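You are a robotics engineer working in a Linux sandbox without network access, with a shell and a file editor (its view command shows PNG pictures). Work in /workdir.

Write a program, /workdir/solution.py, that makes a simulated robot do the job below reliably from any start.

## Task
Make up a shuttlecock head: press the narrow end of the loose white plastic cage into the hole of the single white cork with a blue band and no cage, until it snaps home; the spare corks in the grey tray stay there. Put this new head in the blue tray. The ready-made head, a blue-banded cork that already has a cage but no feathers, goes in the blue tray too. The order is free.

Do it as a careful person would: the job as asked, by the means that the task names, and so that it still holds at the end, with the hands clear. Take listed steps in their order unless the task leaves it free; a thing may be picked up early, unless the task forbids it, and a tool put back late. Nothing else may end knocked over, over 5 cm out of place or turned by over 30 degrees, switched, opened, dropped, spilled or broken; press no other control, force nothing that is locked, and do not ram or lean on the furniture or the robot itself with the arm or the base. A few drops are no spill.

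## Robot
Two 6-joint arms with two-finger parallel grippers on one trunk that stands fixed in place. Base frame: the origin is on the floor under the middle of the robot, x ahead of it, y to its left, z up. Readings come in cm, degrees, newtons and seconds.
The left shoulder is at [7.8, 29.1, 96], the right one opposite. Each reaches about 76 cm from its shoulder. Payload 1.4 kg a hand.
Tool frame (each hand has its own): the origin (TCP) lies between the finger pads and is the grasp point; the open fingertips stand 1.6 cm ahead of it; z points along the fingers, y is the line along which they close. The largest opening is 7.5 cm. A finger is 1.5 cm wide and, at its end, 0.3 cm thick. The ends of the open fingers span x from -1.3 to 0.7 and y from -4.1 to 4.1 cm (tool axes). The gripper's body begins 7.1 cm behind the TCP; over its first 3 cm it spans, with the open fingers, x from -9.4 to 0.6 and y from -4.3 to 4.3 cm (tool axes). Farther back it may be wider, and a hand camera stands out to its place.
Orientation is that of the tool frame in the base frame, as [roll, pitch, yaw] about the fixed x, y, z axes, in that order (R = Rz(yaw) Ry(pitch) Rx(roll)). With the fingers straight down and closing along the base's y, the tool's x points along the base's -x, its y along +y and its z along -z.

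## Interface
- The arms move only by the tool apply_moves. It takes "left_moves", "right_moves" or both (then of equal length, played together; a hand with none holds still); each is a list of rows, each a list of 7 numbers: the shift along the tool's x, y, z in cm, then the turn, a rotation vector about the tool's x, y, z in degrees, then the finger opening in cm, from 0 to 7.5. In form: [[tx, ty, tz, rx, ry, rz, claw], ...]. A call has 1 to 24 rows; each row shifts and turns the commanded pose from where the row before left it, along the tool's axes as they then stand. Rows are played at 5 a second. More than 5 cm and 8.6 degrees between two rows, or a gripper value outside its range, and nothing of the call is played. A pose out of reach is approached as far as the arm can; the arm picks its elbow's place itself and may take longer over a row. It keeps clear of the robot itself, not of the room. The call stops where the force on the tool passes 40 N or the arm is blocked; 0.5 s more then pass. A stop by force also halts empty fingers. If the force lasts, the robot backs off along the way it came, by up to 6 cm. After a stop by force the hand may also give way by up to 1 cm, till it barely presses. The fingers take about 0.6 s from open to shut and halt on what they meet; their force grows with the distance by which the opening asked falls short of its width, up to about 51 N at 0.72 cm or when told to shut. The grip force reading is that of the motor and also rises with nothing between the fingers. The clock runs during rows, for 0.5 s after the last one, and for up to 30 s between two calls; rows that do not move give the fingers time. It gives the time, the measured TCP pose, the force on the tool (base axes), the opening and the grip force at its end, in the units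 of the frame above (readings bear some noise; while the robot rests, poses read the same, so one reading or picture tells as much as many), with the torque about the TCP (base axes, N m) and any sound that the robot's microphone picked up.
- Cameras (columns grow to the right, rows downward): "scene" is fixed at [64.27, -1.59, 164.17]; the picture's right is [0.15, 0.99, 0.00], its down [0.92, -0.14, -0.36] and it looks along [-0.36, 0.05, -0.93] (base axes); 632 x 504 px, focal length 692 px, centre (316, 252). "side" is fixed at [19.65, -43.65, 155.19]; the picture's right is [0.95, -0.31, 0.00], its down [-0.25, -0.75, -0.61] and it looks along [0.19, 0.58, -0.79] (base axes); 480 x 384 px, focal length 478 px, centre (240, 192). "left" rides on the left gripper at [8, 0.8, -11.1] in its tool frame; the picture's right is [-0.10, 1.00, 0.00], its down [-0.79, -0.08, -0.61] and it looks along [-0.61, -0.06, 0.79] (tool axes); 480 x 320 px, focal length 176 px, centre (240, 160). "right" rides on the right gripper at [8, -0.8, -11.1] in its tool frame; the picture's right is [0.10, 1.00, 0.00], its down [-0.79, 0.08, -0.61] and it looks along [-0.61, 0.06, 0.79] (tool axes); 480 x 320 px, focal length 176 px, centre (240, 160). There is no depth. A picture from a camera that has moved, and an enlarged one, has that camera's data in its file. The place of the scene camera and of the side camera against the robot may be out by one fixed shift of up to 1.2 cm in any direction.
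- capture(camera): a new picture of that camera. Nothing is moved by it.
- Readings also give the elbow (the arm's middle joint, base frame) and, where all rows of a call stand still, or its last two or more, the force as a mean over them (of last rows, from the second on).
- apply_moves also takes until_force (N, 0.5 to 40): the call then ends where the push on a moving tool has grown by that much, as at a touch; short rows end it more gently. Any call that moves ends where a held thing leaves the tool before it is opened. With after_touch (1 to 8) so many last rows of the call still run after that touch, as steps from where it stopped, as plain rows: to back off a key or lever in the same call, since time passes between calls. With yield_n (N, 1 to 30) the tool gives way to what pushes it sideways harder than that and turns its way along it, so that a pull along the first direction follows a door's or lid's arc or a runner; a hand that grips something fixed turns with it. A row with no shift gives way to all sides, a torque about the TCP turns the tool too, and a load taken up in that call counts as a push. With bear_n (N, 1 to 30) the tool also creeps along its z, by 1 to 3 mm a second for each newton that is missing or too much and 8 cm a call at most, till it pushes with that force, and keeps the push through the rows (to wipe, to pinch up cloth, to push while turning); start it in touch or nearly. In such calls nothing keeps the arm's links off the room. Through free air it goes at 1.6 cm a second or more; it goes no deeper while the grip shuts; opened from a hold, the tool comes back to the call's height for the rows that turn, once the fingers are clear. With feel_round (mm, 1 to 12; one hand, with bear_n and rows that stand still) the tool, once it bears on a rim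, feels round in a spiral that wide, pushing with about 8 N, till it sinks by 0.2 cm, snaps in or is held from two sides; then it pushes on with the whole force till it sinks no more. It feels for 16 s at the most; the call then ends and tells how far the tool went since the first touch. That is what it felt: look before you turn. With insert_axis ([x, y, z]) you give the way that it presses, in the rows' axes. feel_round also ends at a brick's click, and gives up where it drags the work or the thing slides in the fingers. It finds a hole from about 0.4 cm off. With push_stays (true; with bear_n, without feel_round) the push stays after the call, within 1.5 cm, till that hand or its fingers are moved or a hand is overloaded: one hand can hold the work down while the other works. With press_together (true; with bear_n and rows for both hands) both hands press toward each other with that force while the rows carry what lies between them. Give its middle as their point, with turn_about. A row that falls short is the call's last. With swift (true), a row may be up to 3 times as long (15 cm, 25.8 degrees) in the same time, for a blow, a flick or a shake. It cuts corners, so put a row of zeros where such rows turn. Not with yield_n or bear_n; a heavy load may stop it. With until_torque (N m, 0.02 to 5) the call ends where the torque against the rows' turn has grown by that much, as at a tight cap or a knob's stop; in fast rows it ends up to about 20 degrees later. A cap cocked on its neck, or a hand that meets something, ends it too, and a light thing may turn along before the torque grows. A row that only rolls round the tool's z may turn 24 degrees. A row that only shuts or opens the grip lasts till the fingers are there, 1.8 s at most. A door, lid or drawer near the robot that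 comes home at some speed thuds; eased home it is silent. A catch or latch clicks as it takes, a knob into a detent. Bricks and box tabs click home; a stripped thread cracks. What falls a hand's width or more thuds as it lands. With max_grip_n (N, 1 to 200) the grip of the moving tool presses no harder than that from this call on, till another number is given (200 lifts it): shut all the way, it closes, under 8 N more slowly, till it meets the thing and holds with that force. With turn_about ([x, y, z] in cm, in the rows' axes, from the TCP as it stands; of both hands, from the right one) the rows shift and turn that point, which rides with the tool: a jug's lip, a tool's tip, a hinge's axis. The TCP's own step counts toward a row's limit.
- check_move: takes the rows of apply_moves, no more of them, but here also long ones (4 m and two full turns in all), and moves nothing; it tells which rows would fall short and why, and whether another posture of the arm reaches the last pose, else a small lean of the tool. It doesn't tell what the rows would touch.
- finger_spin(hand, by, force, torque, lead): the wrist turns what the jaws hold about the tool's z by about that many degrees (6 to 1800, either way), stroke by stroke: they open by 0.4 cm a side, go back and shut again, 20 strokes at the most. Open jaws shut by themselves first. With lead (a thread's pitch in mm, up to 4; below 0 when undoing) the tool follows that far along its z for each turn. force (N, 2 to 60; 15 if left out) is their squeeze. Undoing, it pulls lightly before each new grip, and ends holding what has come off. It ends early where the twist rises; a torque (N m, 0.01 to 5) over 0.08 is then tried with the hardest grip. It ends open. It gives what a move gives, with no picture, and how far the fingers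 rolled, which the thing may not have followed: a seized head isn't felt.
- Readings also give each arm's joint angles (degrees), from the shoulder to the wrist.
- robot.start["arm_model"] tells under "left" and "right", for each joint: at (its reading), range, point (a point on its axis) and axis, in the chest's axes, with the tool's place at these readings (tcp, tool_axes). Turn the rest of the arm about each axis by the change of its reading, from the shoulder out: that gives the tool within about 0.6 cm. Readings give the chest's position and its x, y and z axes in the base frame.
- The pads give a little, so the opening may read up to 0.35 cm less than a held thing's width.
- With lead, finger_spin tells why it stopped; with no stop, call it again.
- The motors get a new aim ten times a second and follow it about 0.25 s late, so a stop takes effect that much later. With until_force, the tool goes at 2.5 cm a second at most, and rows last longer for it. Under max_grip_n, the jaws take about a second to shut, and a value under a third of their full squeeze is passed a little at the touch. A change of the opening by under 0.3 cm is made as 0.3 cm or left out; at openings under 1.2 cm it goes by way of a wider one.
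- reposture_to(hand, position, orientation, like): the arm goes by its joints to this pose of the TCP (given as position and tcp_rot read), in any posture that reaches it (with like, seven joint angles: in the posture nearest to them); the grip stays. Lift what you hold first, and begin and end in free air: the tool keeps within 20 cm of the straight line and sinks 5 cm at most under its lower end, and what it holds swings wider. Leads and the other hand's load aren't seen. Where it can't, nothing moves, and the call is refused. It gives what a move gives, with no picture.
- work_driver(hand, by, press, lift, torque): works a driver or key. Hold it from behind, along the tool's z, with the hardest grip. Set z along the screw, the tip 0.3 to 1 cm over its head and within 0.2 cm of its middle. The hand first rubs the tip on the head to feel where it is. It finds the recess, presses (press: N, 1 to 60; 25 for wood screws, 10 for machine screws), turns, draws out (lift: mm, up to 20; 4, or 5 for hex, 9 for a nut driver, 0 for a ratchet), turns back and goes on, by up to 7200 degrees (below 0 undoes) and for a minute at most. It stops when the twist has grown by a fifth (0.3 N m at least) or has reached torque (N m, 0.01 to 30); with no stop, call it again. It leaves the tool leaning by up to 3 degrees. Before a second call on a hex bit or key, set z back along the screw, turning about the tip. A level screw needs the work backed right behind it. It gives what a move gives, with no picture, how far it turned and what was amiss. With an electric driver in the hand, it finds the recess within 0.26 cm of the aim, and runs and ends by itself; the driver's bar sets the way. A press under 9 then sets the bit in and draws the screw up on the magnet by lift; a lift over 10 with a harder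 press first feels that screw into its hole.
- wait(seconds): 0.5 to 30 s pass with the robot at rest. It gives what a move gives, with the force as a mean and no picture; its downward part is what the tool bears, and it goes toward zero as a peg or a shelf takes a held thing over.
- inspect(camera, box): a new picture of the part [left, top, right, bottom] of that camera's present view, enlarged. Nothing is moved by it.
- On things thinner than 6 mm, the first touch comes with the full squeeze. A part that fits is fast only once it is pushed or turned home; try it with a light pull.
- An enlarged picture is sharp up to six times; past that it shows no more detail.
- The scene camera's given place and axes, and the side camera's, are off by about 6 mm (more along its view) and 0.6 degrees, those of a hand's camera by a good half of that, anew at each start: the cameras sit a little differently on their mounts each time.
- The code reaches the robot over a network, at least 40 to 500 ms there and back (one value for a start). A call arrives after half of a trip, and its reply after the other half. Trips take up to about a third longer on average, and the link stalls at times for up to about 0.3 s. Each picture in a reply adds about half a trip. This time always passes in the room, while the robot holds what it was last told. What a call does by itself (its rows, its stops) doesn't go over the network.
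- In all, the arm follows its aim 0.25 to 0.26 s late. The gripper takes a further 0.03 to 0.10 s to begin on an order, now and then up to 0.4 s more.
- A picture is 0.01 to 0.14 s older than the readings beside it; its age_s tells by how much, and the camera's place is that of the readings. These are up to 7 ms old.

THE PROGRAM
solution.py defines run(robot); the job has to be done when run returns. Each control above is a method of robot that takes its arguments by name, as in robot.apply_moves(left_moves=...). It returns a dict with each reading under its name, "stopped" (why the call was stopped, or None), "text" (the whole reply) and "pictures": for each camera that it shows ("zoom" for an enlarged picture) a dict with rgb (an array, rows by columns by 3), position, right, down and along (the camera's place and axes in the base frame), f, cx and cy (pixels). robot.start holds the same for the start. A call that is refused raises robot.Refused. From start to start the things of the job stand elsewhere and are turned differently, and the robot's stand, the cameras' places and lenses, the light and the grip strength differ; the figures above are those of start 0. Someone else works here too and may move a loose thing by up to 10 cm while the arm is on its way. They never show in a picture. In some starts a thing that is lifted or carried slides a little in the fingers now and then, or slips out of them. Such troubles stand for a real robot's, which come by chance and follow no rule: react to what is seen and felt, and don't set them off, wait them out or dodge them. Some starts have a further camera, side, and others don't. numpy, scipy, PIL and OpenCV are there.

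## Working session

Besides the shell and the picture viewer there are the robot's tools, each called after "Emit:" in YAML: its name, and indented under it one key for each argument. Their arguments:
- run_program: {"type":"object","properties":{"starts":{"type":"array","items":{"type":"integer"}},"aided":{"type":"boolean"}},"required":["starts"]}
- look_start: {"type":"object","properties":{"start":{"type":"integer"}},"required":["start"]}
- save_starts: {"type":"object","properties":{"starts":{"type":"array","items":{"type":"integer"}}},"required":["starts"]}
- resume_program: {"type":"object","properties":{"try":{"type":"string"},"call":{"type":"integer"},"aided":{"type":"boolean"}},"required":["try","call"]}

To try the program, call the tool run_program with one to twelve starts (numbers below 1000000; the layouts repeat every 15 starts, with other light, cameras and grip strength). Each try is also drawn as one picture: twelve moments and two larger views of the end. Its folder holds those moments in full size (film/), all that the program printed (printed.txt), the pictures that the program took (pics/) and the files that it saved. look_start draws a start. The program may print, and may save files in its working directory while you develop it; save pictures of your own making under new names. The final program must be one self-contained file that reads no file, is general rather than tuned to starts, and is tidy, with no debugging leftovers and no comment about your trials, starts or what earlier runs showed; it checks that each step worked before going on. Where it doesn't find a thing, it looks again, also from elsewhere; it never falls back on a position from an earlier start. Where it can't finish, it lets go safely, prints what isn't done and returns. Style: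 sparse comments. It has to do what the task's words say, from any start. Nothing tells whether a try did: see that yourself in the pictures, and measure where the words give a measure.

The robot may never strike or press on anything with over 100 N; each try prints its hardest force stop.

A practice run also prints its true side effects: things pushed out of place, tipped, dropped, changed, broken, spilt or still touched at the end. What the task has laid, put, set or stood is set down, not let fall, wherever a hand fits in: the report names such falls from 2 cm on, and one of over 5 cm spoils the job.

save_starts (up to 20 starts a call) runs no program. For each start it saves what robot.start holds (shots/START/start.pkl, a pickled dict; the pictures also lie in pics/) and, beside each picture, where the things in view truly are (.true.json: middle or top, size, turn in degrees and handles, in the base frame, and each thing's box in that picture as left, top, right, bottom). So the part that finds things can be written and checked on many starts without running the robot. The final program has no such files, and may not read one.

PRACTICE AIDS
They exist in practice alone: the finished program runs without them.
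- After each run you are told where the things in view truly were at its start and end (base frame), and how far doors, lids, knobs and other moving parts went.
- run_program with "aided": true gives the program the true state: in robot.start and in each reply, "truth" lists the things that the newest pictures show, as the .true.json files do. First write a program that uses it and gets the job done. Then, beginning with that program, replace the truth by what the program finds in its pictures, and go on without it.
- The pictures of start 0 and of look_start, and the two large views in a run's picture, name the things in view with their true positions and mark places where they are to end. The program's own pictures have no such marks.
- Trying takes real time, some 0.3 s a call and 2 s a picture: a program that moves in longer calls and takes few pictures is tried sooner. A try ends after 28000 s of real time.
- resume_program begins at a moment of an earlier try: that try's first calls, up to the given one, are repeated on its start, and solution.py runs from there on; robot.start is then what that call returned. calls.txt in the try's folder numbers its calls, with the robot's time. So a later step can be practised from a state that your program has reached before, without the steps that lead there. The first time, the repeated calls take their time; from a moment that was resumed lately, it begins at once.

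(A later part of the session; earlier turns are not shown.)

View /workdir/v/scene0.png

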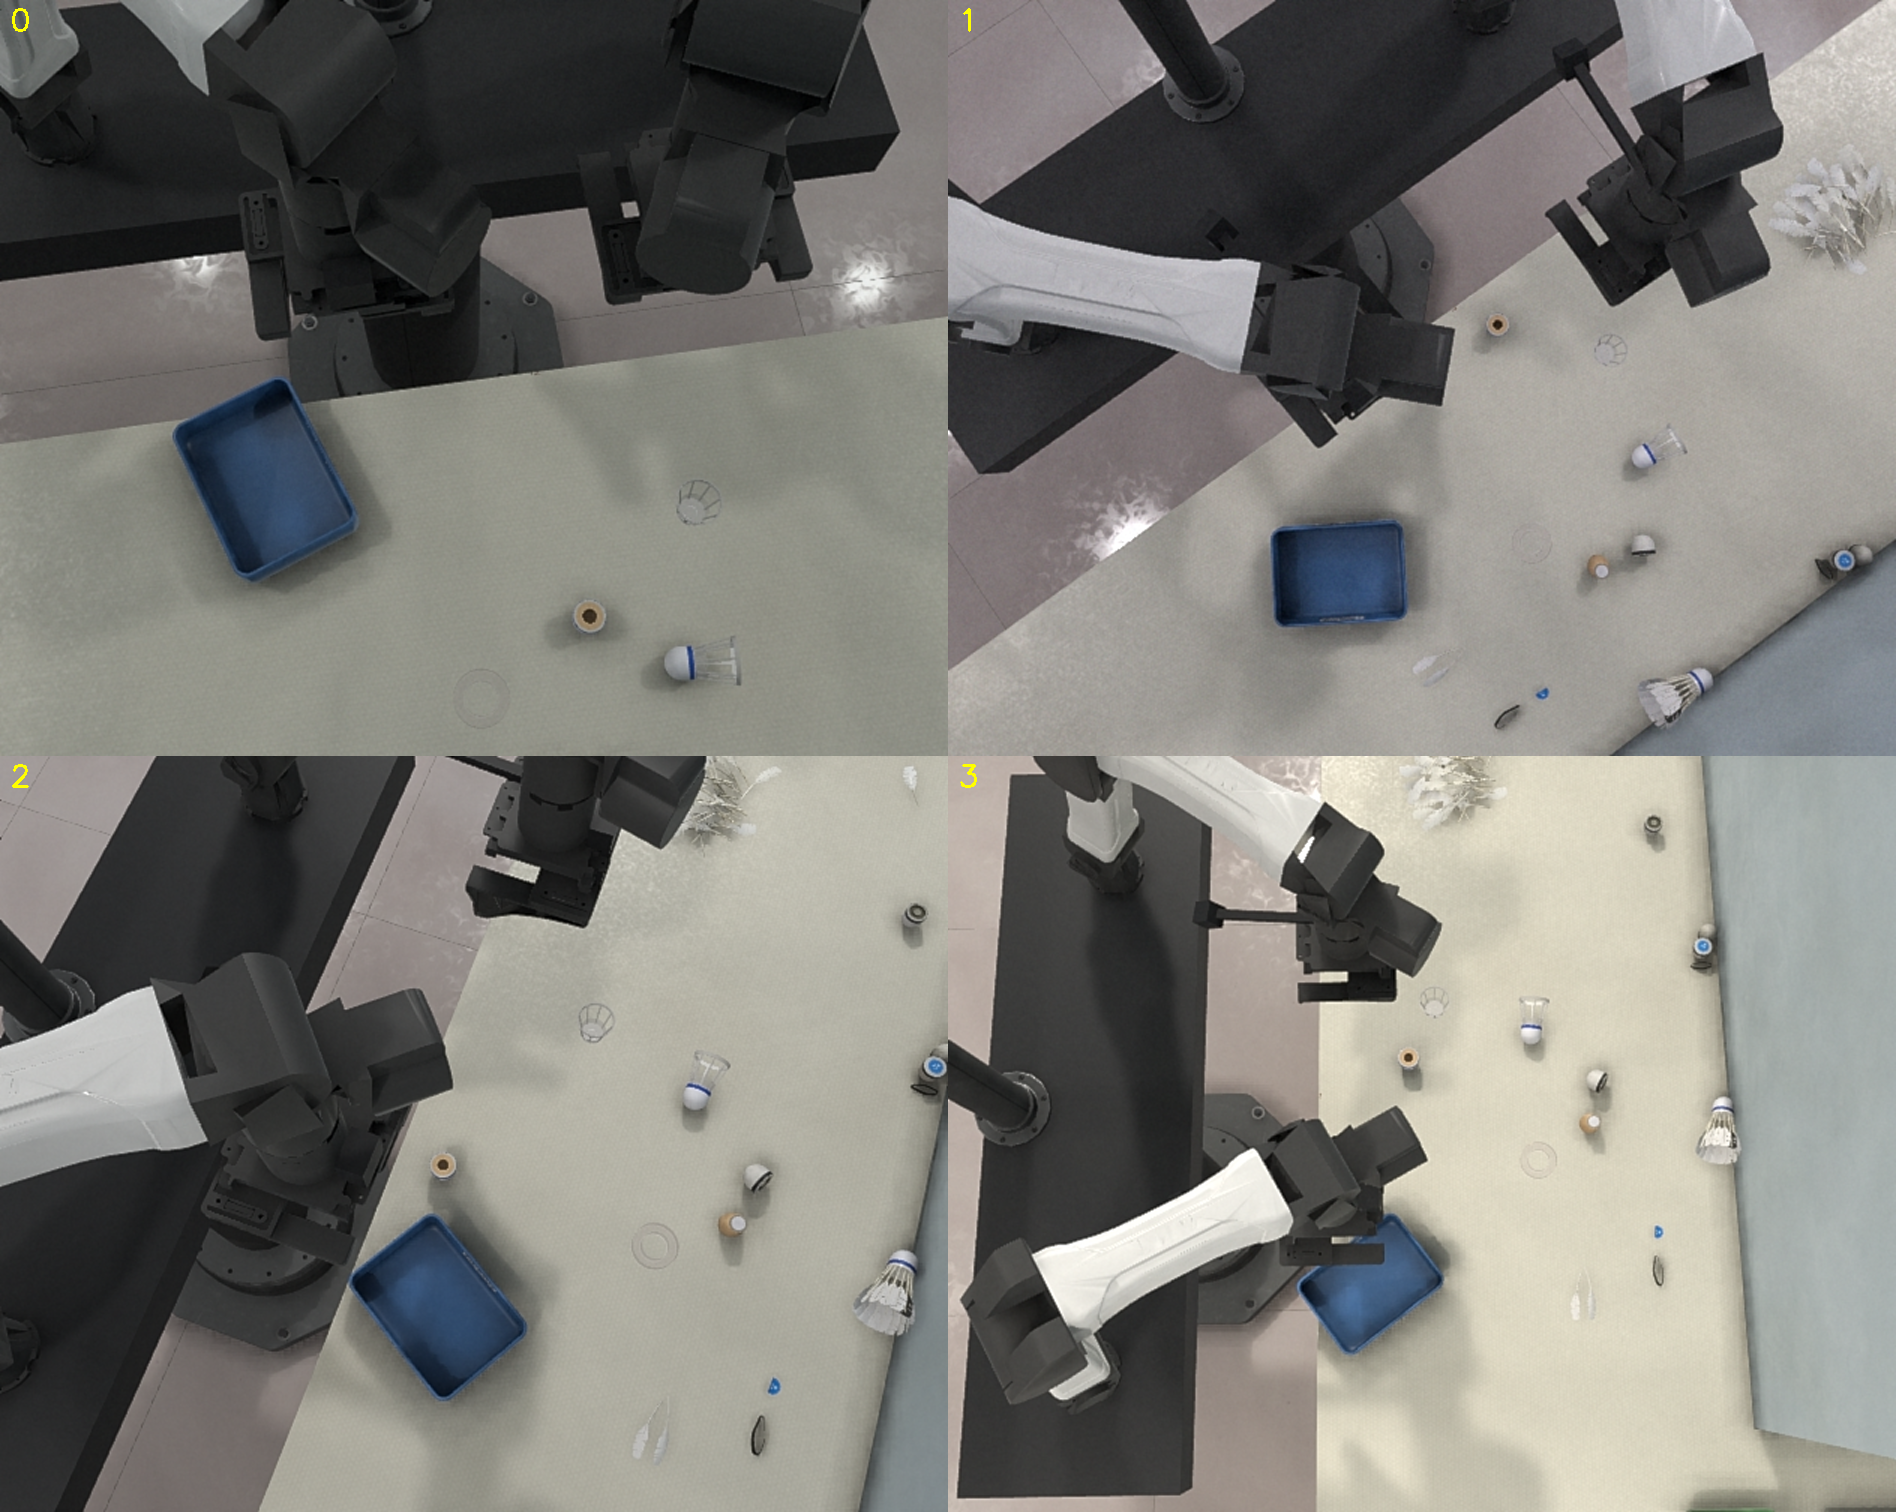

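View /workdir/v/scene1.png

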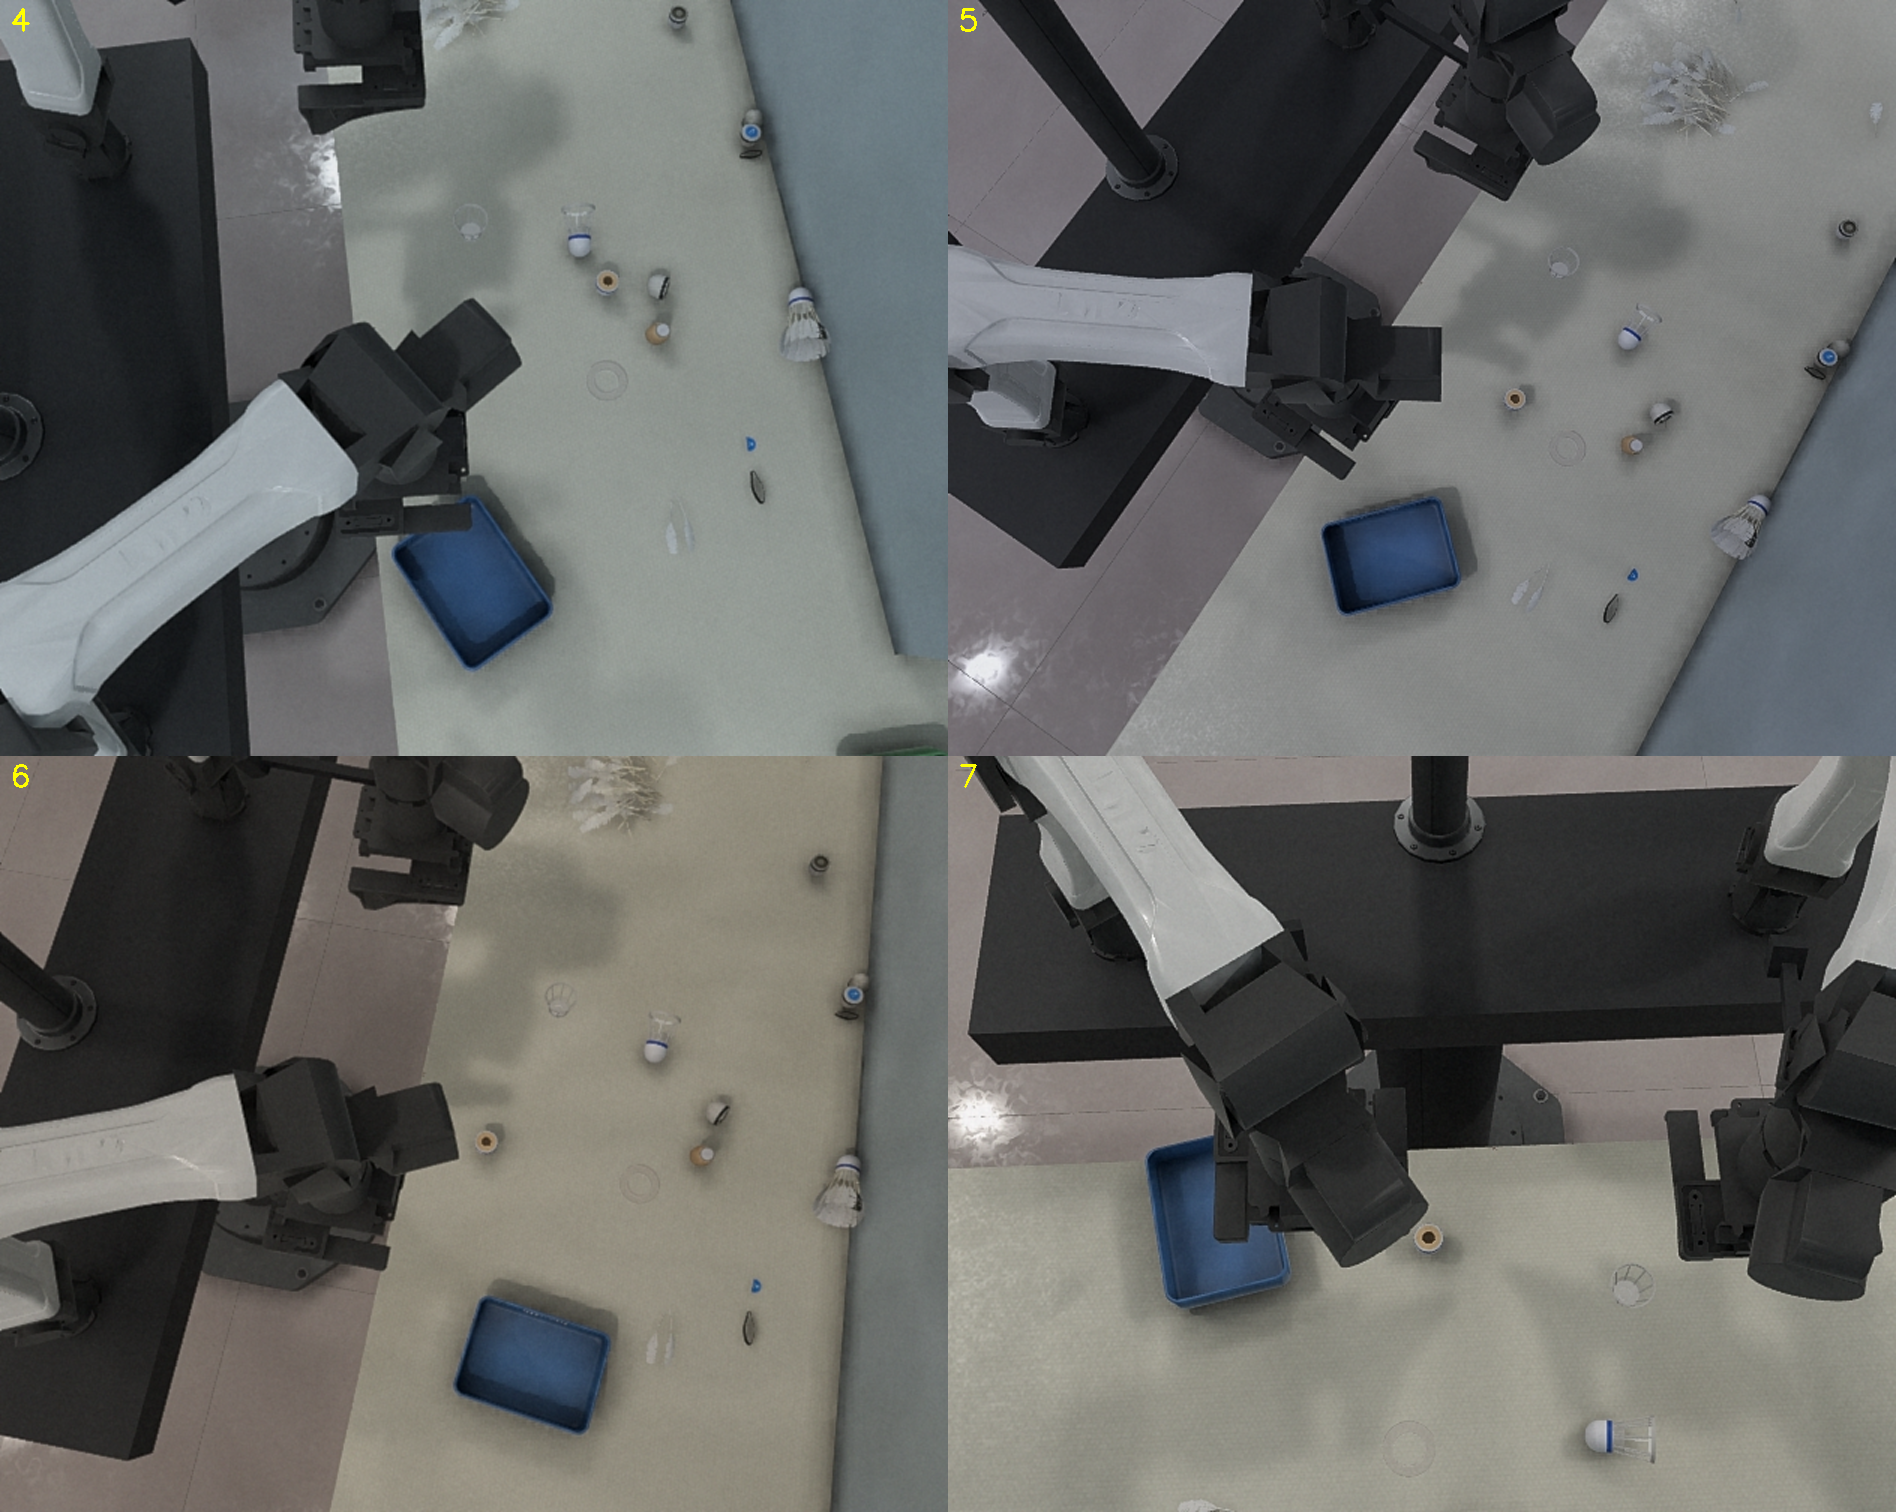

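View /workdir/v/scene2.png

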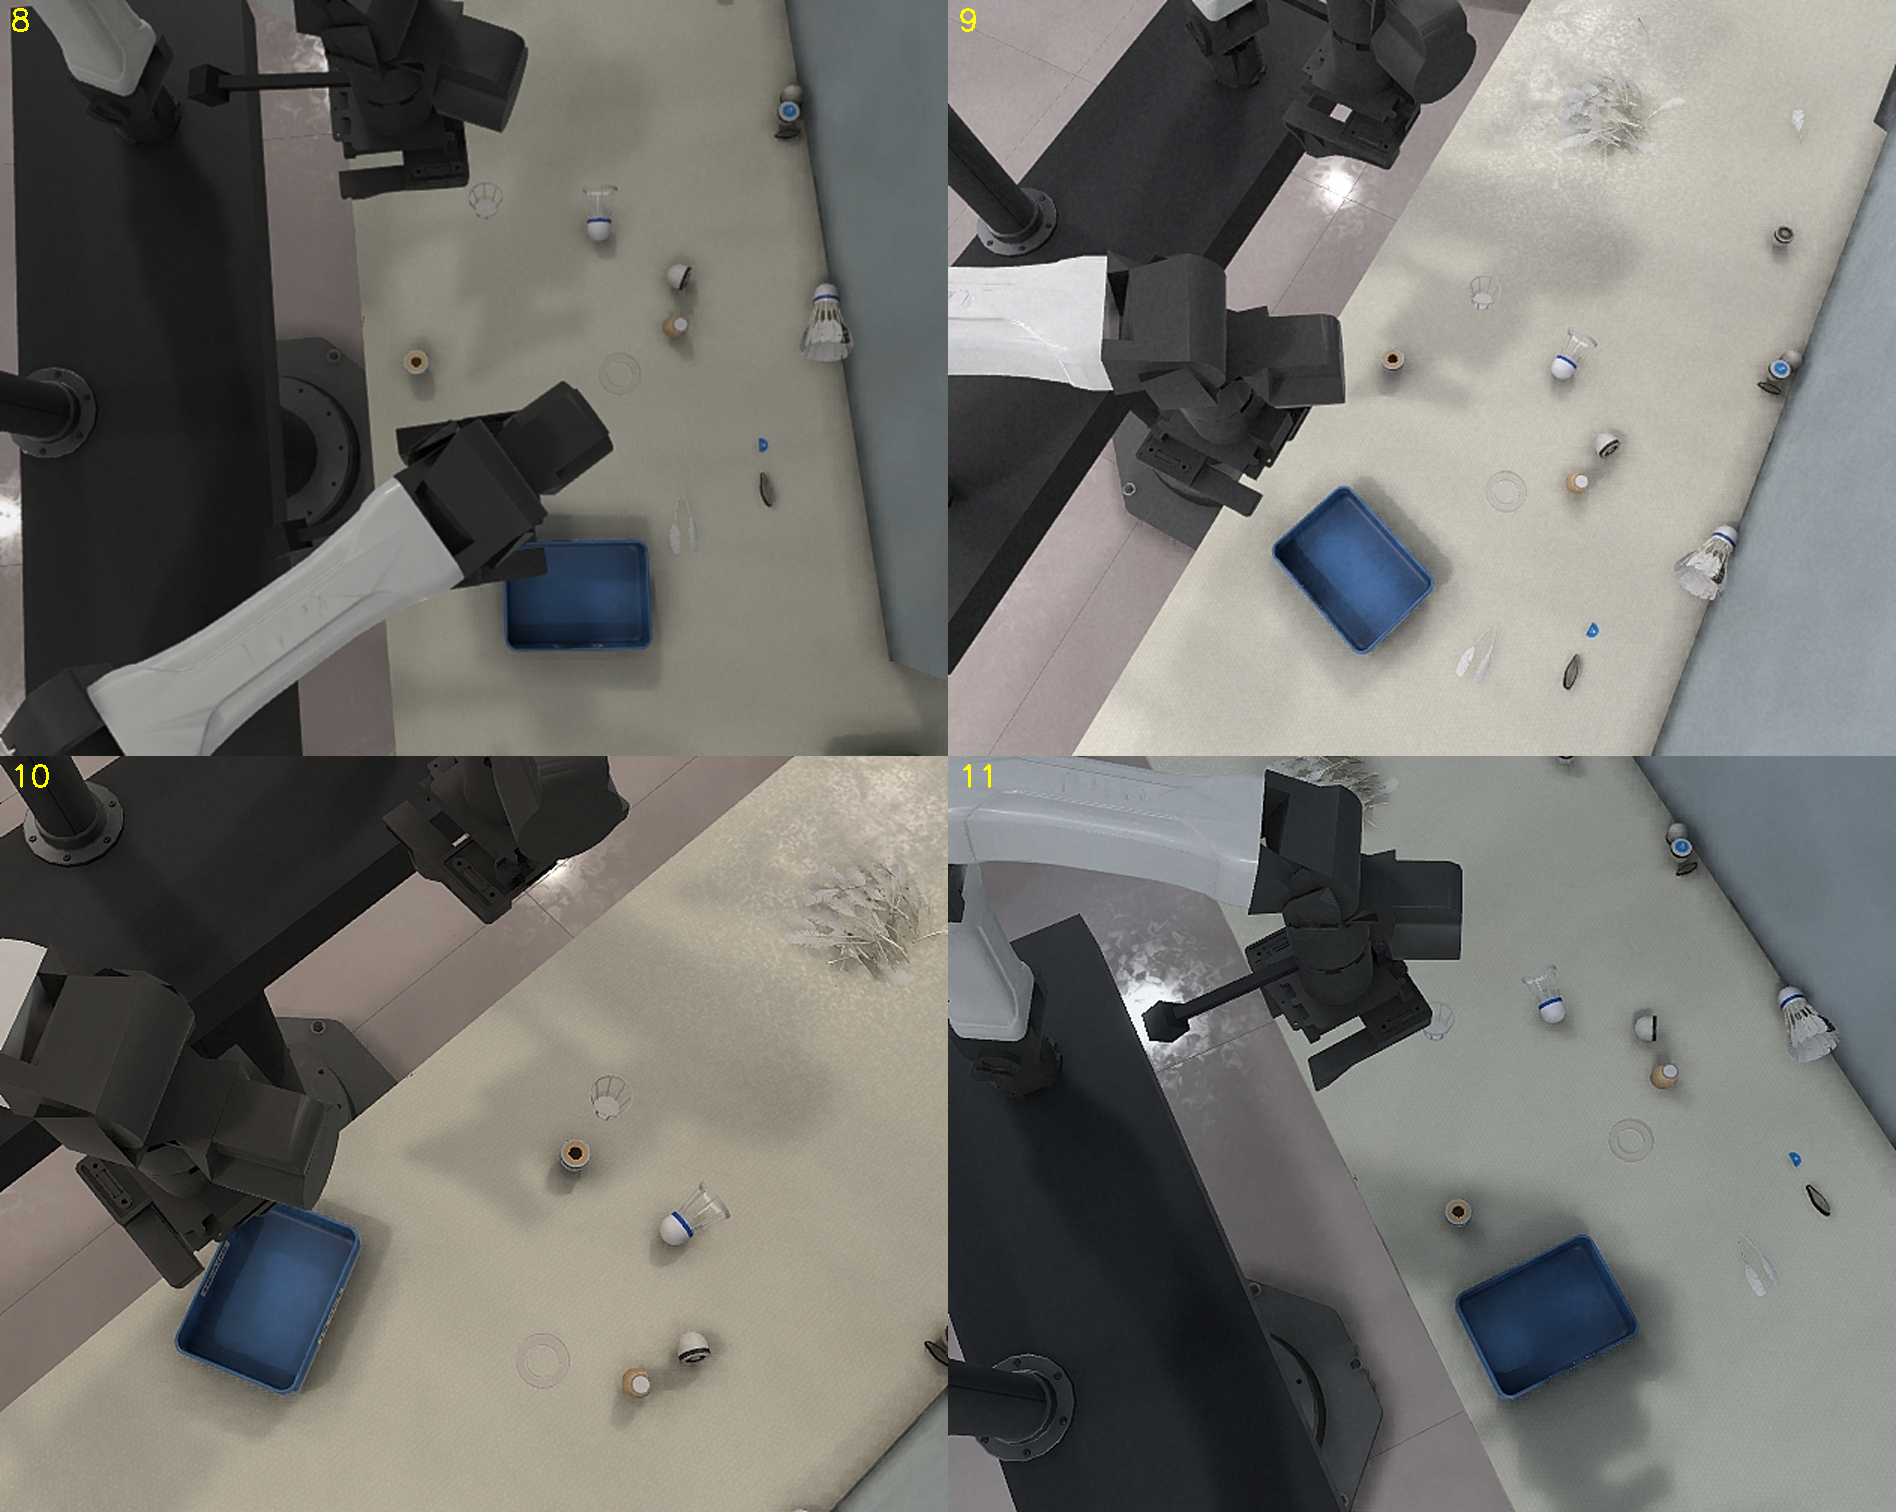

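```bash
cd /workdir; cat > solution.py <<'E'
import numpy as np, pickle, time
def proj(p,X):
    d=np.asarray(X,float)-p['position']
    z=d@p['along']
    return np.array([p['cx']+p['f']*(d@p['right'])/z,p['cy']+p['f']*(d@p['down'])/z])
def run(robot):
    s=robot.start
    print(s.keys())
    print(s['truth'])
    print([a for a in dir(robot) if not a.startswith('_')])
    for cam in ['scene','side']:
        p=s['pictures'][cam]
        for t in s['truth']:
            if t['name'] in('blue-banded cork','stalk frame'):
                u,v=proj(p,t['centre'])
                try:
                    r=robot.inspect(camera=cam,box=[int(u-40),int(v-32),int(u+40),int(v+32)])
                except robot.Refused as e:
                    print('refused',e); continue
                z=r['pictures']['zoom']
                print(cam,t['name'],z['rgb'].shape,{k:v for k,v in z.items() if k!='rgb'},r.keys(),r['text'])
E
```

```text
(no output)
```

Emit:
run_program:
  starts: [3]
  aided: true

```text
start 3: the program ran to its end; ended at 2 s after 6 calls; force stops 0; side effects: none; picture: runs/002_start3/film.png
truly, at the start (base frame, cm): blue-banded cork middle [41.6, 8.1, 76.1], turned 46.0 degrees; heads tray middle [36.7, -20.3, 76.7], turned 37.0 degrees; head cork middle [57.3, 11.1, 76.3], turned 84.0 degrees; stalk frame middle [45.0, 15.0, 77.0], turned -90.0 degrees; stalk frame middle [57.6, 13.7, 76.6], turned 84.0 degrees; clear tape roll middle [57.7, -5.2, 75.7], turned -90.0 degrees; feather middle [46.7, 43.0, 76.1], turned -140.0 degrees; feather middle [47.7, 43.1, 76.2], turned -145.0 degrees; feather middle [61.9, -22.0, 75.2], turned -98.0 degrees; feather middle [46.0, 43.3, 75.2], turned -170.0 degrees; feather middle [46.2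, 45.0, 75.2], turned -172.0 degrees; feather middle [63.5, -21.7, 75.3], turned -85.0 degrees; black-banded cork middle [65.4, 5.1, 76.2], turned -31.0 degrees; feather middle [50.0, 43.8, 75.9], turned 173.0 degrees; cork band middle [66.1, 4.6, 76.4], turned -31.0 degrees; feather middle [44.1, 47.5, 76.1], turned -122.0 degrees
truly, at the end (base frame, cm): blue-banded cork middle [41.6, 8.1, 76.1], turned 46.0 degrees; heads tray middle [36.7, -20.3, 76.7], turned 37.0 degrees; head cork middle [57.3, 11.1, 76.3], turned 84.0 degrees; stalk frame middle [45.0, 15.0, 77.0], turned -90.0 degrees; stalk frame middle [57.6, 13.7, 76.6], turned 84.0 degrees; clear tape roll middle [57.7, -5.2, 75.7], turned -90.0 degrees; feather middle [46.7, 43.0, 76.1], turned -140.0 degrees; feather middle [47.7, 43.1, 76.2], turned -145.0 degrees; feather middle [61.9, -22.0, 75.2], turned -98.0 degrees; feather middle [46.0, 43.3, 75.2], turned -170.0 degrees; feather middle [46.2, 45.0, 75.2], turned -172.0 degrees; feather middle [63.5, -21.7, 75.3], turned -85.0 degrees; black-banded cork middle [65.4, 5.1, 76.2], turned -31.0 degrees; feather middle [50.0, 43.8, 75.9], turned 173.0 degrees; cork band middle [66.1, 4.6, 76.4], turned -31.0 degrees; feather middle [44.1, 47.5, 76.1], turned -122.0 degrees
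anded cork (504, 632, 3) {'position': array([ 42.3 , -29.65, 203.38]), 'right': array([ 1.    , -0.0036,  0.    ]), 'down': array([-0.0036, -0.9792, -0.2028]), 'along': array([ 7.000e-04,  2.028e-01, -9.792e-01]), 'f': 5452.4, 'cx': 355.4, 'cy': 716.6, 'age_s': 0.051} dict_keys(['stopped', 'text', '7.87 times; it has an f, cx and cy of its own', 'truth', 'pictures']) 7.87 times; it has an f, cx and cy of its own
scene stalk frame (504, 632, 3) {'position': array([ 42.3 , -29.65, 203.38]), 'right': array([ 1.    , -0.0036,  0.    ]), 'down': array([-0.0036, -0.9792, -0.2028]), 'along': array([ 7.000e-04,  2.028e-01, -9.792e-01]), 'f': 5452.4, 'cx': 213.6, 'cy': 1000.1, 'age_s': 0.085} dict_keys(['stopped', 'text', '7.87 times; it has an f, cx and cy of its own', 'truth', 'pictures']) 7.87 times; it has an f, cx and cy of its own
scene stalk frame (504, 632, 3) {'position': array([ 42.3 , -29.65, 203.38]), 'right': array([ 1.    , -0.0036,  0.    ]), 'down': array([-0.0036, -0.9792, -0.2028]), 'along': array([ 7.000e-04,  2.028e-01, -9.792e-01]), 'f': 5452.4, 'cx': -298.2, 'cy': 945.0, 'age_s': 0.099} dict_keys(['stopped', 'text', '7.87 times; it has an f, cx and cy of its own', 'truth', 'pictures']) 7.87 times; it has an f, cx and cy of its own
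side blue-banded cork (384, 480, 3) {'position': array([ 85.22, -89.9 , 151.44]), 'right': array([0.8588, 0.5123, 0.    ]), 'down': array([ 0.2863, -0.48  , -0.8292]), 'along': array([-0.4248,  0.7121, -0.5589]), 'f': 3165.1, 'cx': -66.0, 'cy': 126.0, 'age_s': 0.078} dict_keys(['stopped', 'text', '6.00 times; it has an f, cx and cy of its own', 'truth', 'pictures']) 6.00 times; it has an f, cx and cy of its own
side stalk frame (384, 480, 3) {'position': array([ 85.22, -89.9 , 151.44]), 'right': array([0.8588, 0.5123, 0.    ]), 'down': array([ 0.2863, -0.48  , -0.8292]), 'along': array([-0.4248,  0.7121, -0.5589]), 'f': 3165.1, 'cx': -210.0, 'cy': 198.0, 'age_s': 0.105} dict_keys(['stopped', 'text', '6.00 times; it has an f, cx and cy of its own', 'truth', 'pictures']) 6.00 times; it has an f, cx and cy of its own
side stalk frame (384, 480, 3) {'position': array([ 85.22, -89.9 , 151.44]), 'right': array([0.8588, 0.5123, 0.    ]), 'down': array([ 0.2863, -0.48  , -0.8292]), 'along': array([-0.4248,  0.7121, -0.5589]), 'f': 3165.1, 'cx': -486.0, 'cy': 84.0, 'age_s': 0.109} dict_keys(['stopped', 'text', '6.00 times; it has an f, cx and cy of its own', 'truth', 'pictures']) 6.00 times; it has an f, cx and cy of its own
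```

```bash
cd /workdir; ls -R runs/002_start3; cat runs/002_start3/printed.txt | head -c 1500; cat runs/002_start3/calls.txt
cat > mont.py <<'E'
import sys,cv2,numpy as np
def mont(files,out,cols=3,w=632,label=True):
    ims=[]
    for f in files:
        im=cv2.imread(f) if isinstance(f,str) else f
        h=int(im.shape[0]*w/im.shape[1])
        im=cv2.resize(im,(w,h),interpolation=cv2.INTER_CUBIC if w>im.shape[1] else cv2.INTER_AREA)
        if isinstance(f,str) and label: cv2.putText(im,f.replace('runs/','').replace('pics/','').replace('.png',''),(4,16),0,0.5,(0,255,255),1)
        ims.append(im)
    H=max(i.shape[0] for i in ims)
    ims=[np.pad(i,((0,H-i.shape[0]),(0,0),(0,0))) for i in ims]
    while len(ims)%cols: ims.append(np.zeros_like(ims[0]))
    cv2.imwrite(out,np.vstack([np.hstack(ims[i:i+cols]) for i in range(0,len(ims),cols)]))
if __name__=='__main__':
    mont(sys.argv[4:],sys.argv[1],int(sys.argv[2]),int(sys.argv[3]))
E
python3 mont.py v/a.png 3 600 runs/002_start3/pics/*zoom*.png
```

```text
runs/002_start3:
calls.txt
film
film.png
pics
printed.txt
solution.py

runs/002_start3/film:
00_0s.png
01_0s.png
02_0s.png
03_0s.png
04_0s.png
05_0s.png
06_2s.png
07_2s.png
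08_2s.png
09_2s.png
10_2s.png
11_2s.png

runs/002_start3/pics:
000_left.json
000_left.png
000_right.json
000_right.png
000_scene.json
000_scene.png
000_side.json
000_side.png
001_zoom.json
001_zoom.png
002_zoom.json
002_zoom.png
003_zoom.json
003_zoom.png
004_zoom.json
004_zoom.png
005_zoom.json
005_zoom.png
006_zoom.json
006_zoom.png
dict_keys(['stopped', 'text', 'time', 'left_position', 'left_tcp_rot', 'left_contact_force', 'left_moment', 'left_opening', 'left_grasp_force', 'left_joint angles', 'left_elbow', 'right_position', 'right_tcp_rot', 'right_contact_force', 'right_moment', 'right_opening', 'right_grasp_force', 'right_joint angles', 'right_elbow', 'chest position', 'chest axes', 'truth', 'pictures', 'arm_model'])
[{'name': 'blue-banded cork', 'centre': [41.6, 8.1, 76.1], 'size': [2.6, 2.6, 2.3], 'yaw': 46.0, 'tilt': 0, 'foot_top_z': [75.0, 77.3]}, {'name': 'heads tray', 'centre': [36.7, -20.3, 76.7], 'size': [15.0, 11.0, 3.5], 'yaw': 37.0, 'tilt': 0, 'foot_top_z': [75.0, 78.5]}, {'name': 'head cork', 'centre': [57.3, 11.1, 76.3], 'size': [2.6, 2.6, 2.3], 'yaw': 84.0, 'tilt': 81, 'foot_top_z': [74.8, 77.7]}, {'name': 'stalk frame', 'centre': [45.0, 15.0, 77.0], 'size': [3.9, 3.9, 4.0], 'yaw': -90.0, 'tilt': 0, 'foot_top_z': [75.0, 79.0]}, {'name': 'stalk frame', 'centre': [57.6, 13.7, 76.6], 'size': [3.9, 3.9, 4.0], 'yaw': 84.0, 'tilt': 81, 'foot_top_z': [74.4, 78.9]}, {'name': 'clear tape roll', 'centre': [57.7, -5.2, 75.7], 'size': [4.6, 4.6, 1.4], 'yaw': -90.0, 'tilt': 0, 'foot_top_z': [75.0, 76.4]}, {'name': 'feather', 'centre': [46.7, 43.0, 76.1], 'size': [7.2, 1.7, 0.5], 'yaw': -140.0, 'tilt': 14, 'foot_top_z': [75.0, 77.2]}, {'name': 'feather', 'centre': [47.7, 43.1, 76.2], 'size': [6.9, 1.6, 0.4], 'yaw': -145.0, 'tilt': 17, 'foot_top_z': [75.0, 77.4]}, {'name':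 'feather', 'centre': [61.9, -1 0.1 s inspect
2 0.4 s inspect
3 0.7 s inspect
4 1.0 s inspect
5 1.4 s inspect
6 1.6 s inspect
```

View /workdir/v/a.png

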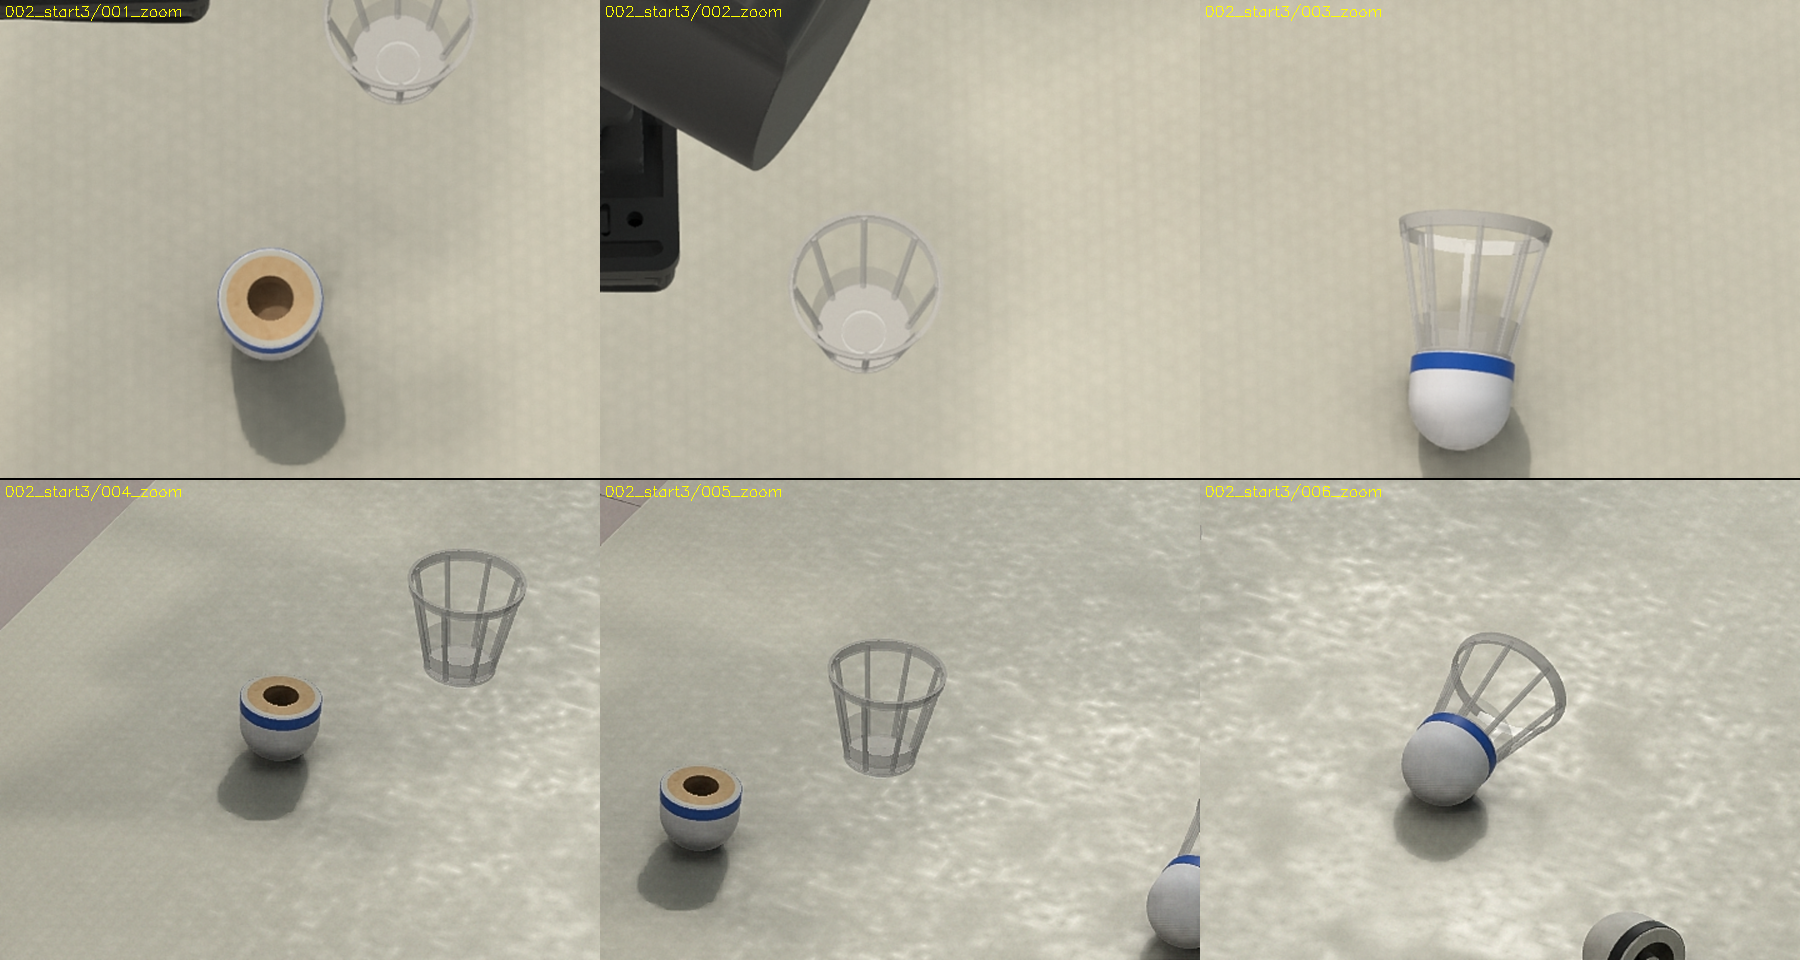

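```bash
cd /workdir; mkdir -p dev; cat > dev/lib0.py <<'E'
import numpy as np, pickle, time, cv2
from scipy.spatial.transform import Rotation as Rot
np.set_printoptions(precision=2,suppress=True,linewidth=200)
def proj(p,X):
    d=np.asarray(X,float)-p['position']
    z=d@p['along']
    return np.stack([p['cx']+p['f']*(d@p['right'])/z,p['cy']+p['f']*(d@p['down'])/z],-1)
def rpy(a): return Rot.from_euler('xyz',a,degrees=True).as_matrix()
def rv(v): return Rot.from_rotvec(v,degrees=True).as_matrix()
def rvec(R): return Rot.from_matrix(R).as_rotvec(degrees=True)
DOWN=np.diag([-1.,1,-1])
def down(yaw=0,lean=0): return rv([0,0,yaw])@rv([0,lean,0])@DOWN
LOG=[]
class Arm:
    def __init__(s,robot,side):
        s.robot,s.side=robot,side
        s.read(robot.start); s.pc,s.Rc=s.p.copy(),s.R.copy(); s.claw=min(7.5,round(s.opening,1))
    def read(s,r):
        s.r=r
        s.p=np.array(r[s.side+'_position']);s.R=rpy(r[s.side+'_tcp_rot']);s.opening=r[s.side+'_opening']
        s.F=np.array(r[s.side+'_contact_force']);s.G=r[s.side+'_grasp_force']
    def rows(s,p,R,claw,step=3,turn=7,n=None):
        w=rvec(s.Rc.T@R); d=p-s.pc
        n=n or max(1,int(np.ceil(max(np.linalg.norm(d)/step,np.linalg.norm(w)/turn))))
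        out=[];Rk=s.Rc
        for i in range(n):
            out.append([*map(float,Rk.T@d/n),*map(float,w/n),float(claw)]);Rk=Rk@rv(w/n)
        return out
    def go(s,p=None,R=None,claw=None,hold=0,step=3,turn=7,n=None,tag='',**kw):
        p=s.pc if p is None else np.array(p,float);R=s.Rc if R is None else R
        s.claw=s.claw if claw is None else claw
        rows=s.rows(p,R,s.claw,step,turn,n)+[[0,0,0,0,0,0,s.claw]]*hold
        for i in range(0,len(rows),24):
            r=s.robot.apply_moves(**{s.side+'_moves':rows[i:i+24]},**kw)
        s.pc,s.Rc=p.copy(),R.copy();s.read(r)
        extra=[l for l in r['text'].split('\n') if not l.startswith(('left_','right_','chest','time'))]
        print(f"[{r['time']:.1f}] {s.side} {tag} cmd{s.pc} err{s.p-s.pc} rot{rvec(s.R@s.Rc.T)} F{s.F} M{r[s.side+'_moment']} open {s.opening} G {s.G} stop {r['stopped']} {extra} {list(r.get('pictures',{}))}")
        LOG.append({k:v for k,v in r.items() if k!='pictures'})
        return r
def things(r,name): return [t for t in r.get('truth',[]) if t['name']==name]
def show(r,names=('blue-banded cork','stalk frame','head cork')):
    print('    truth:','; '.join(f"{t['name']} {t['centre']} y{t['yaw']} t{t['tilt']}" for t in r.get('truth',[]) if t['name'] in names))
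def zoom(robot,cam,pic,X,k=6):
    H,W=pic['rgb'].shape[:2];u,v=proj(pic,X);w,h=W/k,H/k
    l=int(np.clip(u-w/2,0,W-w));t=int(np.clip(v-h/2,0,H-h))
    return robot.inspect(camera=cam,box=[l,t,int(l+w),int(t+h)])
E
cat > dev/e1.py <<'E'
def run(robot):
    s=robot.start
    L=Arm(robot,'left');Rr=Arm(robot,'right')
    cage=[t for t in things(s,'stalk frame') if t['tilt']<20][0];c=np.array(cage['centre'])
    cork=np.array(things(s,'blue-banded cork')[0]['centre'])
    r=L.go(hold=2,tag='still');print(r['text']);print(r.keys())
    r=L.go(c+[0,0,14],down(0),tag='above')
    r=L.go(tag='zero')
    r=L.go(tag='zero')
    r=L.go(c+[0,0,8],tag='lower')
    pic=robot.capture(camera='left')['pictures']['left']
    zoom(robot,'left',pic,c,3)
    for d in [.1]*5+[-.1]*8+[.3]*3:
        L.go(L.pc+[d,0,0],tag='x')
    for d in [.1]*5+[-.1]*8+[.3]*3:
        L.go(L.pc+[0,d,0],tag='y')
    for d in [.1]*5+[-.1]*8+[.3]*3:
        L.go(L.pc+[0,0,d],tag='z')
    r=L.go(c+[0,0,5],tag='lower')
    pic=robot.capture(camera='left')['pictures']['left']
    zoom(robot,'left',pic,c,3)
    r=robot.capture(camera='side');zoom(robot,'side',r['pictures']['side'],c+[0,0,4],4)
    pickle.dump(LOG,open('log.pkl','wb'))
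E
cat dev/lib0.py dev/e1.py > solution.py
```

```text
(no output)
```

Emit:
run_program:
  starts: [3]
  aided: true

```text
start 3: the program ran to its end; ended at 53 s after 60 calls; force stops 0; side effects: none; picture: runs/003_start3/film.png
truly, at the start (base frame, cm): blue-banded cork middle [41.6, 8.1, 76.1], turned 46.0 degrees; heads tray middle [36.7, -20.3, 76.7], turned 37.0 degrees; head cork middle [57.3, 11.1, 76.3], turned 84.0 degrees; stalk frame middle [45.0, 15.0, 77.0], turned -90.0 degrees; stalk frame middle [57.6, 13.7, 76.6], turned 84.0 degrees; clear tape roll middle [57.7, -5.2, 75.7], turned -90.0 degrees; feather middle [46.7, 43.0, 76.1], turned -140.0 degrees; feather middle [47.7, 43.1, 76.2], turned -145.0 degrees; feather middle [61.9, -22.0, 75.2], turned -98.0 degrees; feather middle [46.0, 43.3, 75.2], turned -170.0 degrees; feather middle [46.2, 45.0, 75.2], turned -172.0 degrees; feather middle [63.5, -21.7, 75.3], turned -85.0 degrees; black-banded cork middle [65.4, 5.1, 76.2], turned -31.0 degrees; feather middle [50.0, 43.8, 75.9], turned 173.0 degrees; cork band middle [66.1, 4.6, 76.4], turned -31.0 degrees; feather middle [44.1, 47.5, 76.1], turned -122.0 degrees
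truly, at the end (base frame, cm): blue-banded cork middle [41.6, 8.1, 76.1], turned 46.0 degrees; heads tray middle [36.7, -20.3, 76.7], turned 37.0 degrees; head cork middle [57.3, 11.1, 76.3], turned 84.0 degrees; stalk frame middle [45.0, 15.0, 77.0], turned -90.0 degrees; stalk frame middle [57.6, 13.7, 76.6], turned 84.0 degrees; black-banded cork middle [65.4, 5.1, 76.2], turned -31.0 degrees; cork band middle [66.1, 4.6, 76.4], turned -31.0 degrees; clear tape roll middle [57.7, -5.2, 75.7], turned -90.0 degrees; bare cork middle [64.4, -0.5, 76.3], turned -90.0 degrees; feather middle [46.7, 43.0, 76.1], turned -140.0 degrees; feather middle [47.7, 43.1, 76.2], turned -145.0 degrees; feather middle [46.0, 43.3, 75.2], turned -170.0 degrees; feather middle [50.0, 43.8, 75.9], turned 173.0 degrees; feather middle [49.6, 43.5, 75.4], turned 108.0 degrees; feather middle [46.2, 45.0, 75.2], turned -172.0 degrees; feather middle [50.2, 44.9, 75.7], turned -177.0 degrees
.17 -0.15 -0.24] rot[-0.1  0.3  0. ] F[-1.7 -0.5 -0.4] M[0.0, 0.0, 0.03] open 7.5 G 0.1 stop None ["left joints allow a turn about the tool's z of: [140.0, -100.0]"] []
[42.1] left z cmd[45.6 15.6 85.3] err[-0.14 -0.2  -0.17] rot[-0.1  0.2 -0.1] F[-2.5 -0.4  0.3] M[-0.05, 0.01, 0.02] open 7.5 G 0.0 stop None ["left joints allow a turn about the tool's z of: [140.0, -100.0]"] []
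[43.0] left z cmd[45.6 15.6 85.2] err[-0.09 -0.18 -0.03] rot[-0.2  0.1  0. ] F[ 1.2 -1.1  0.6] M[0.0, 0.03, -0.01] open 7.5 G 0.1 stop None ["left joints allow a turn about the tool's z of: [140.0, -100.0]"] []
[43.9] left z cmd[45.6 15.6 85.1] err[-0.09 -0.18  0.07] rot[-0.2  0.1  0. ] F[ 1.3 -1.   0.9] M[0.02, 0.0, 0.02] open 7.5 G 0.1 stop None ["left joints allow a turn about the tool's z of: [140.0, -100.0]"] []
[44.8] left z cmd[45.6 15.6 85. ] err[-0.05 -0.2   0.12] rot[-0.2 -0.   0. ] F[ 4.  -1.7  0.4] M[0.0, 0.07, 0.02] open 7.5 G 0.0 stop None ["left joints allow a turn about the tool's z of: [140.0, -100.0]"] []
[45.7] left z cmd[45.6 15.6 84.9] err[-0.05 -0.21  0.17] rot[-0.2 -0.   0. ] F[-0.1 -0.1  0.6] M[-0.01, 0.04, 0.0] open 7.5 G 0.1 stop None ["left joints allow a turn about the tool's z of: [140.0, -100.0]"] []
[46.6] left z cmd[45.6 15.6 84.8] err[ 0.   -0.24  0.25] rot[-0.3 -0.2 -0. ] F[-1.  -1.1  0.9] M[0.0, 0.04, 0.01] open 7.5 G 0.0 stop None ["left joints allow a turn about the tool's z of: [140.0, -100.0]"] []
[47.5] left z cmd[45.6 15.6 84.7] err[ 0.08 -0.26  0.31] rot[-0.3 -0.3 -0. ] F[ 0.7 -0.7  0.3] M[-0.01, 0.01, 0.03] open 7.5 G 0.0 stop None ["left joints allow a turn about the tool's z of: [140.0, -100.0]"] []
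[48.4] left z cmd[45.6 15.6 85. ] err[ 0.03 -0.29  0.04] rot[-0.3 -0.2 -0.1] F[ 0.5 -0.3 -0.6] M[-0.01, -0.02, 0.0] open 7.5 G 0.0 stop None ["left joints allow a turn about the tool's z of: [140.0, -100.0]"] []
[49.3] left z cmd[45.6 15.6 85.3] err[-0.11 -0.2  -0.24] rot[-0.2  0.1 -0.1] F[-0.1  0.4 -0.5] M[-0.03, -0.03, 0.04] open 7.5 G 0.0 stop None ["left joints allow a turn about the tool's z of: [140.0, -100.0]"] []
[50.2] left z cmd[45.6 15.6 85.6] err[-0.24 -0.19 -0.35] rot[-0.1  0.4 -0.1] F[ 1.6 -1.4 -1.3] M[-0.04, -0.03, 0.01] open 7.5 G 0.0 stop None ["left joints allow a turn about the tool's z of: [140.0, -100.0]"] []
[51.3] left lower cmd[45. 15. 82.] err[ 0.53 -0.1   0.78] rot[-0.6  -1.   -0.01] F[ 1.8 -0.2  2.6] M[-0.03, 0.03, -0.06] open 7.5 G 0.0 stop None ["left joints allow a turn about the tool's z of: [140.0, -100.0]"] []
```

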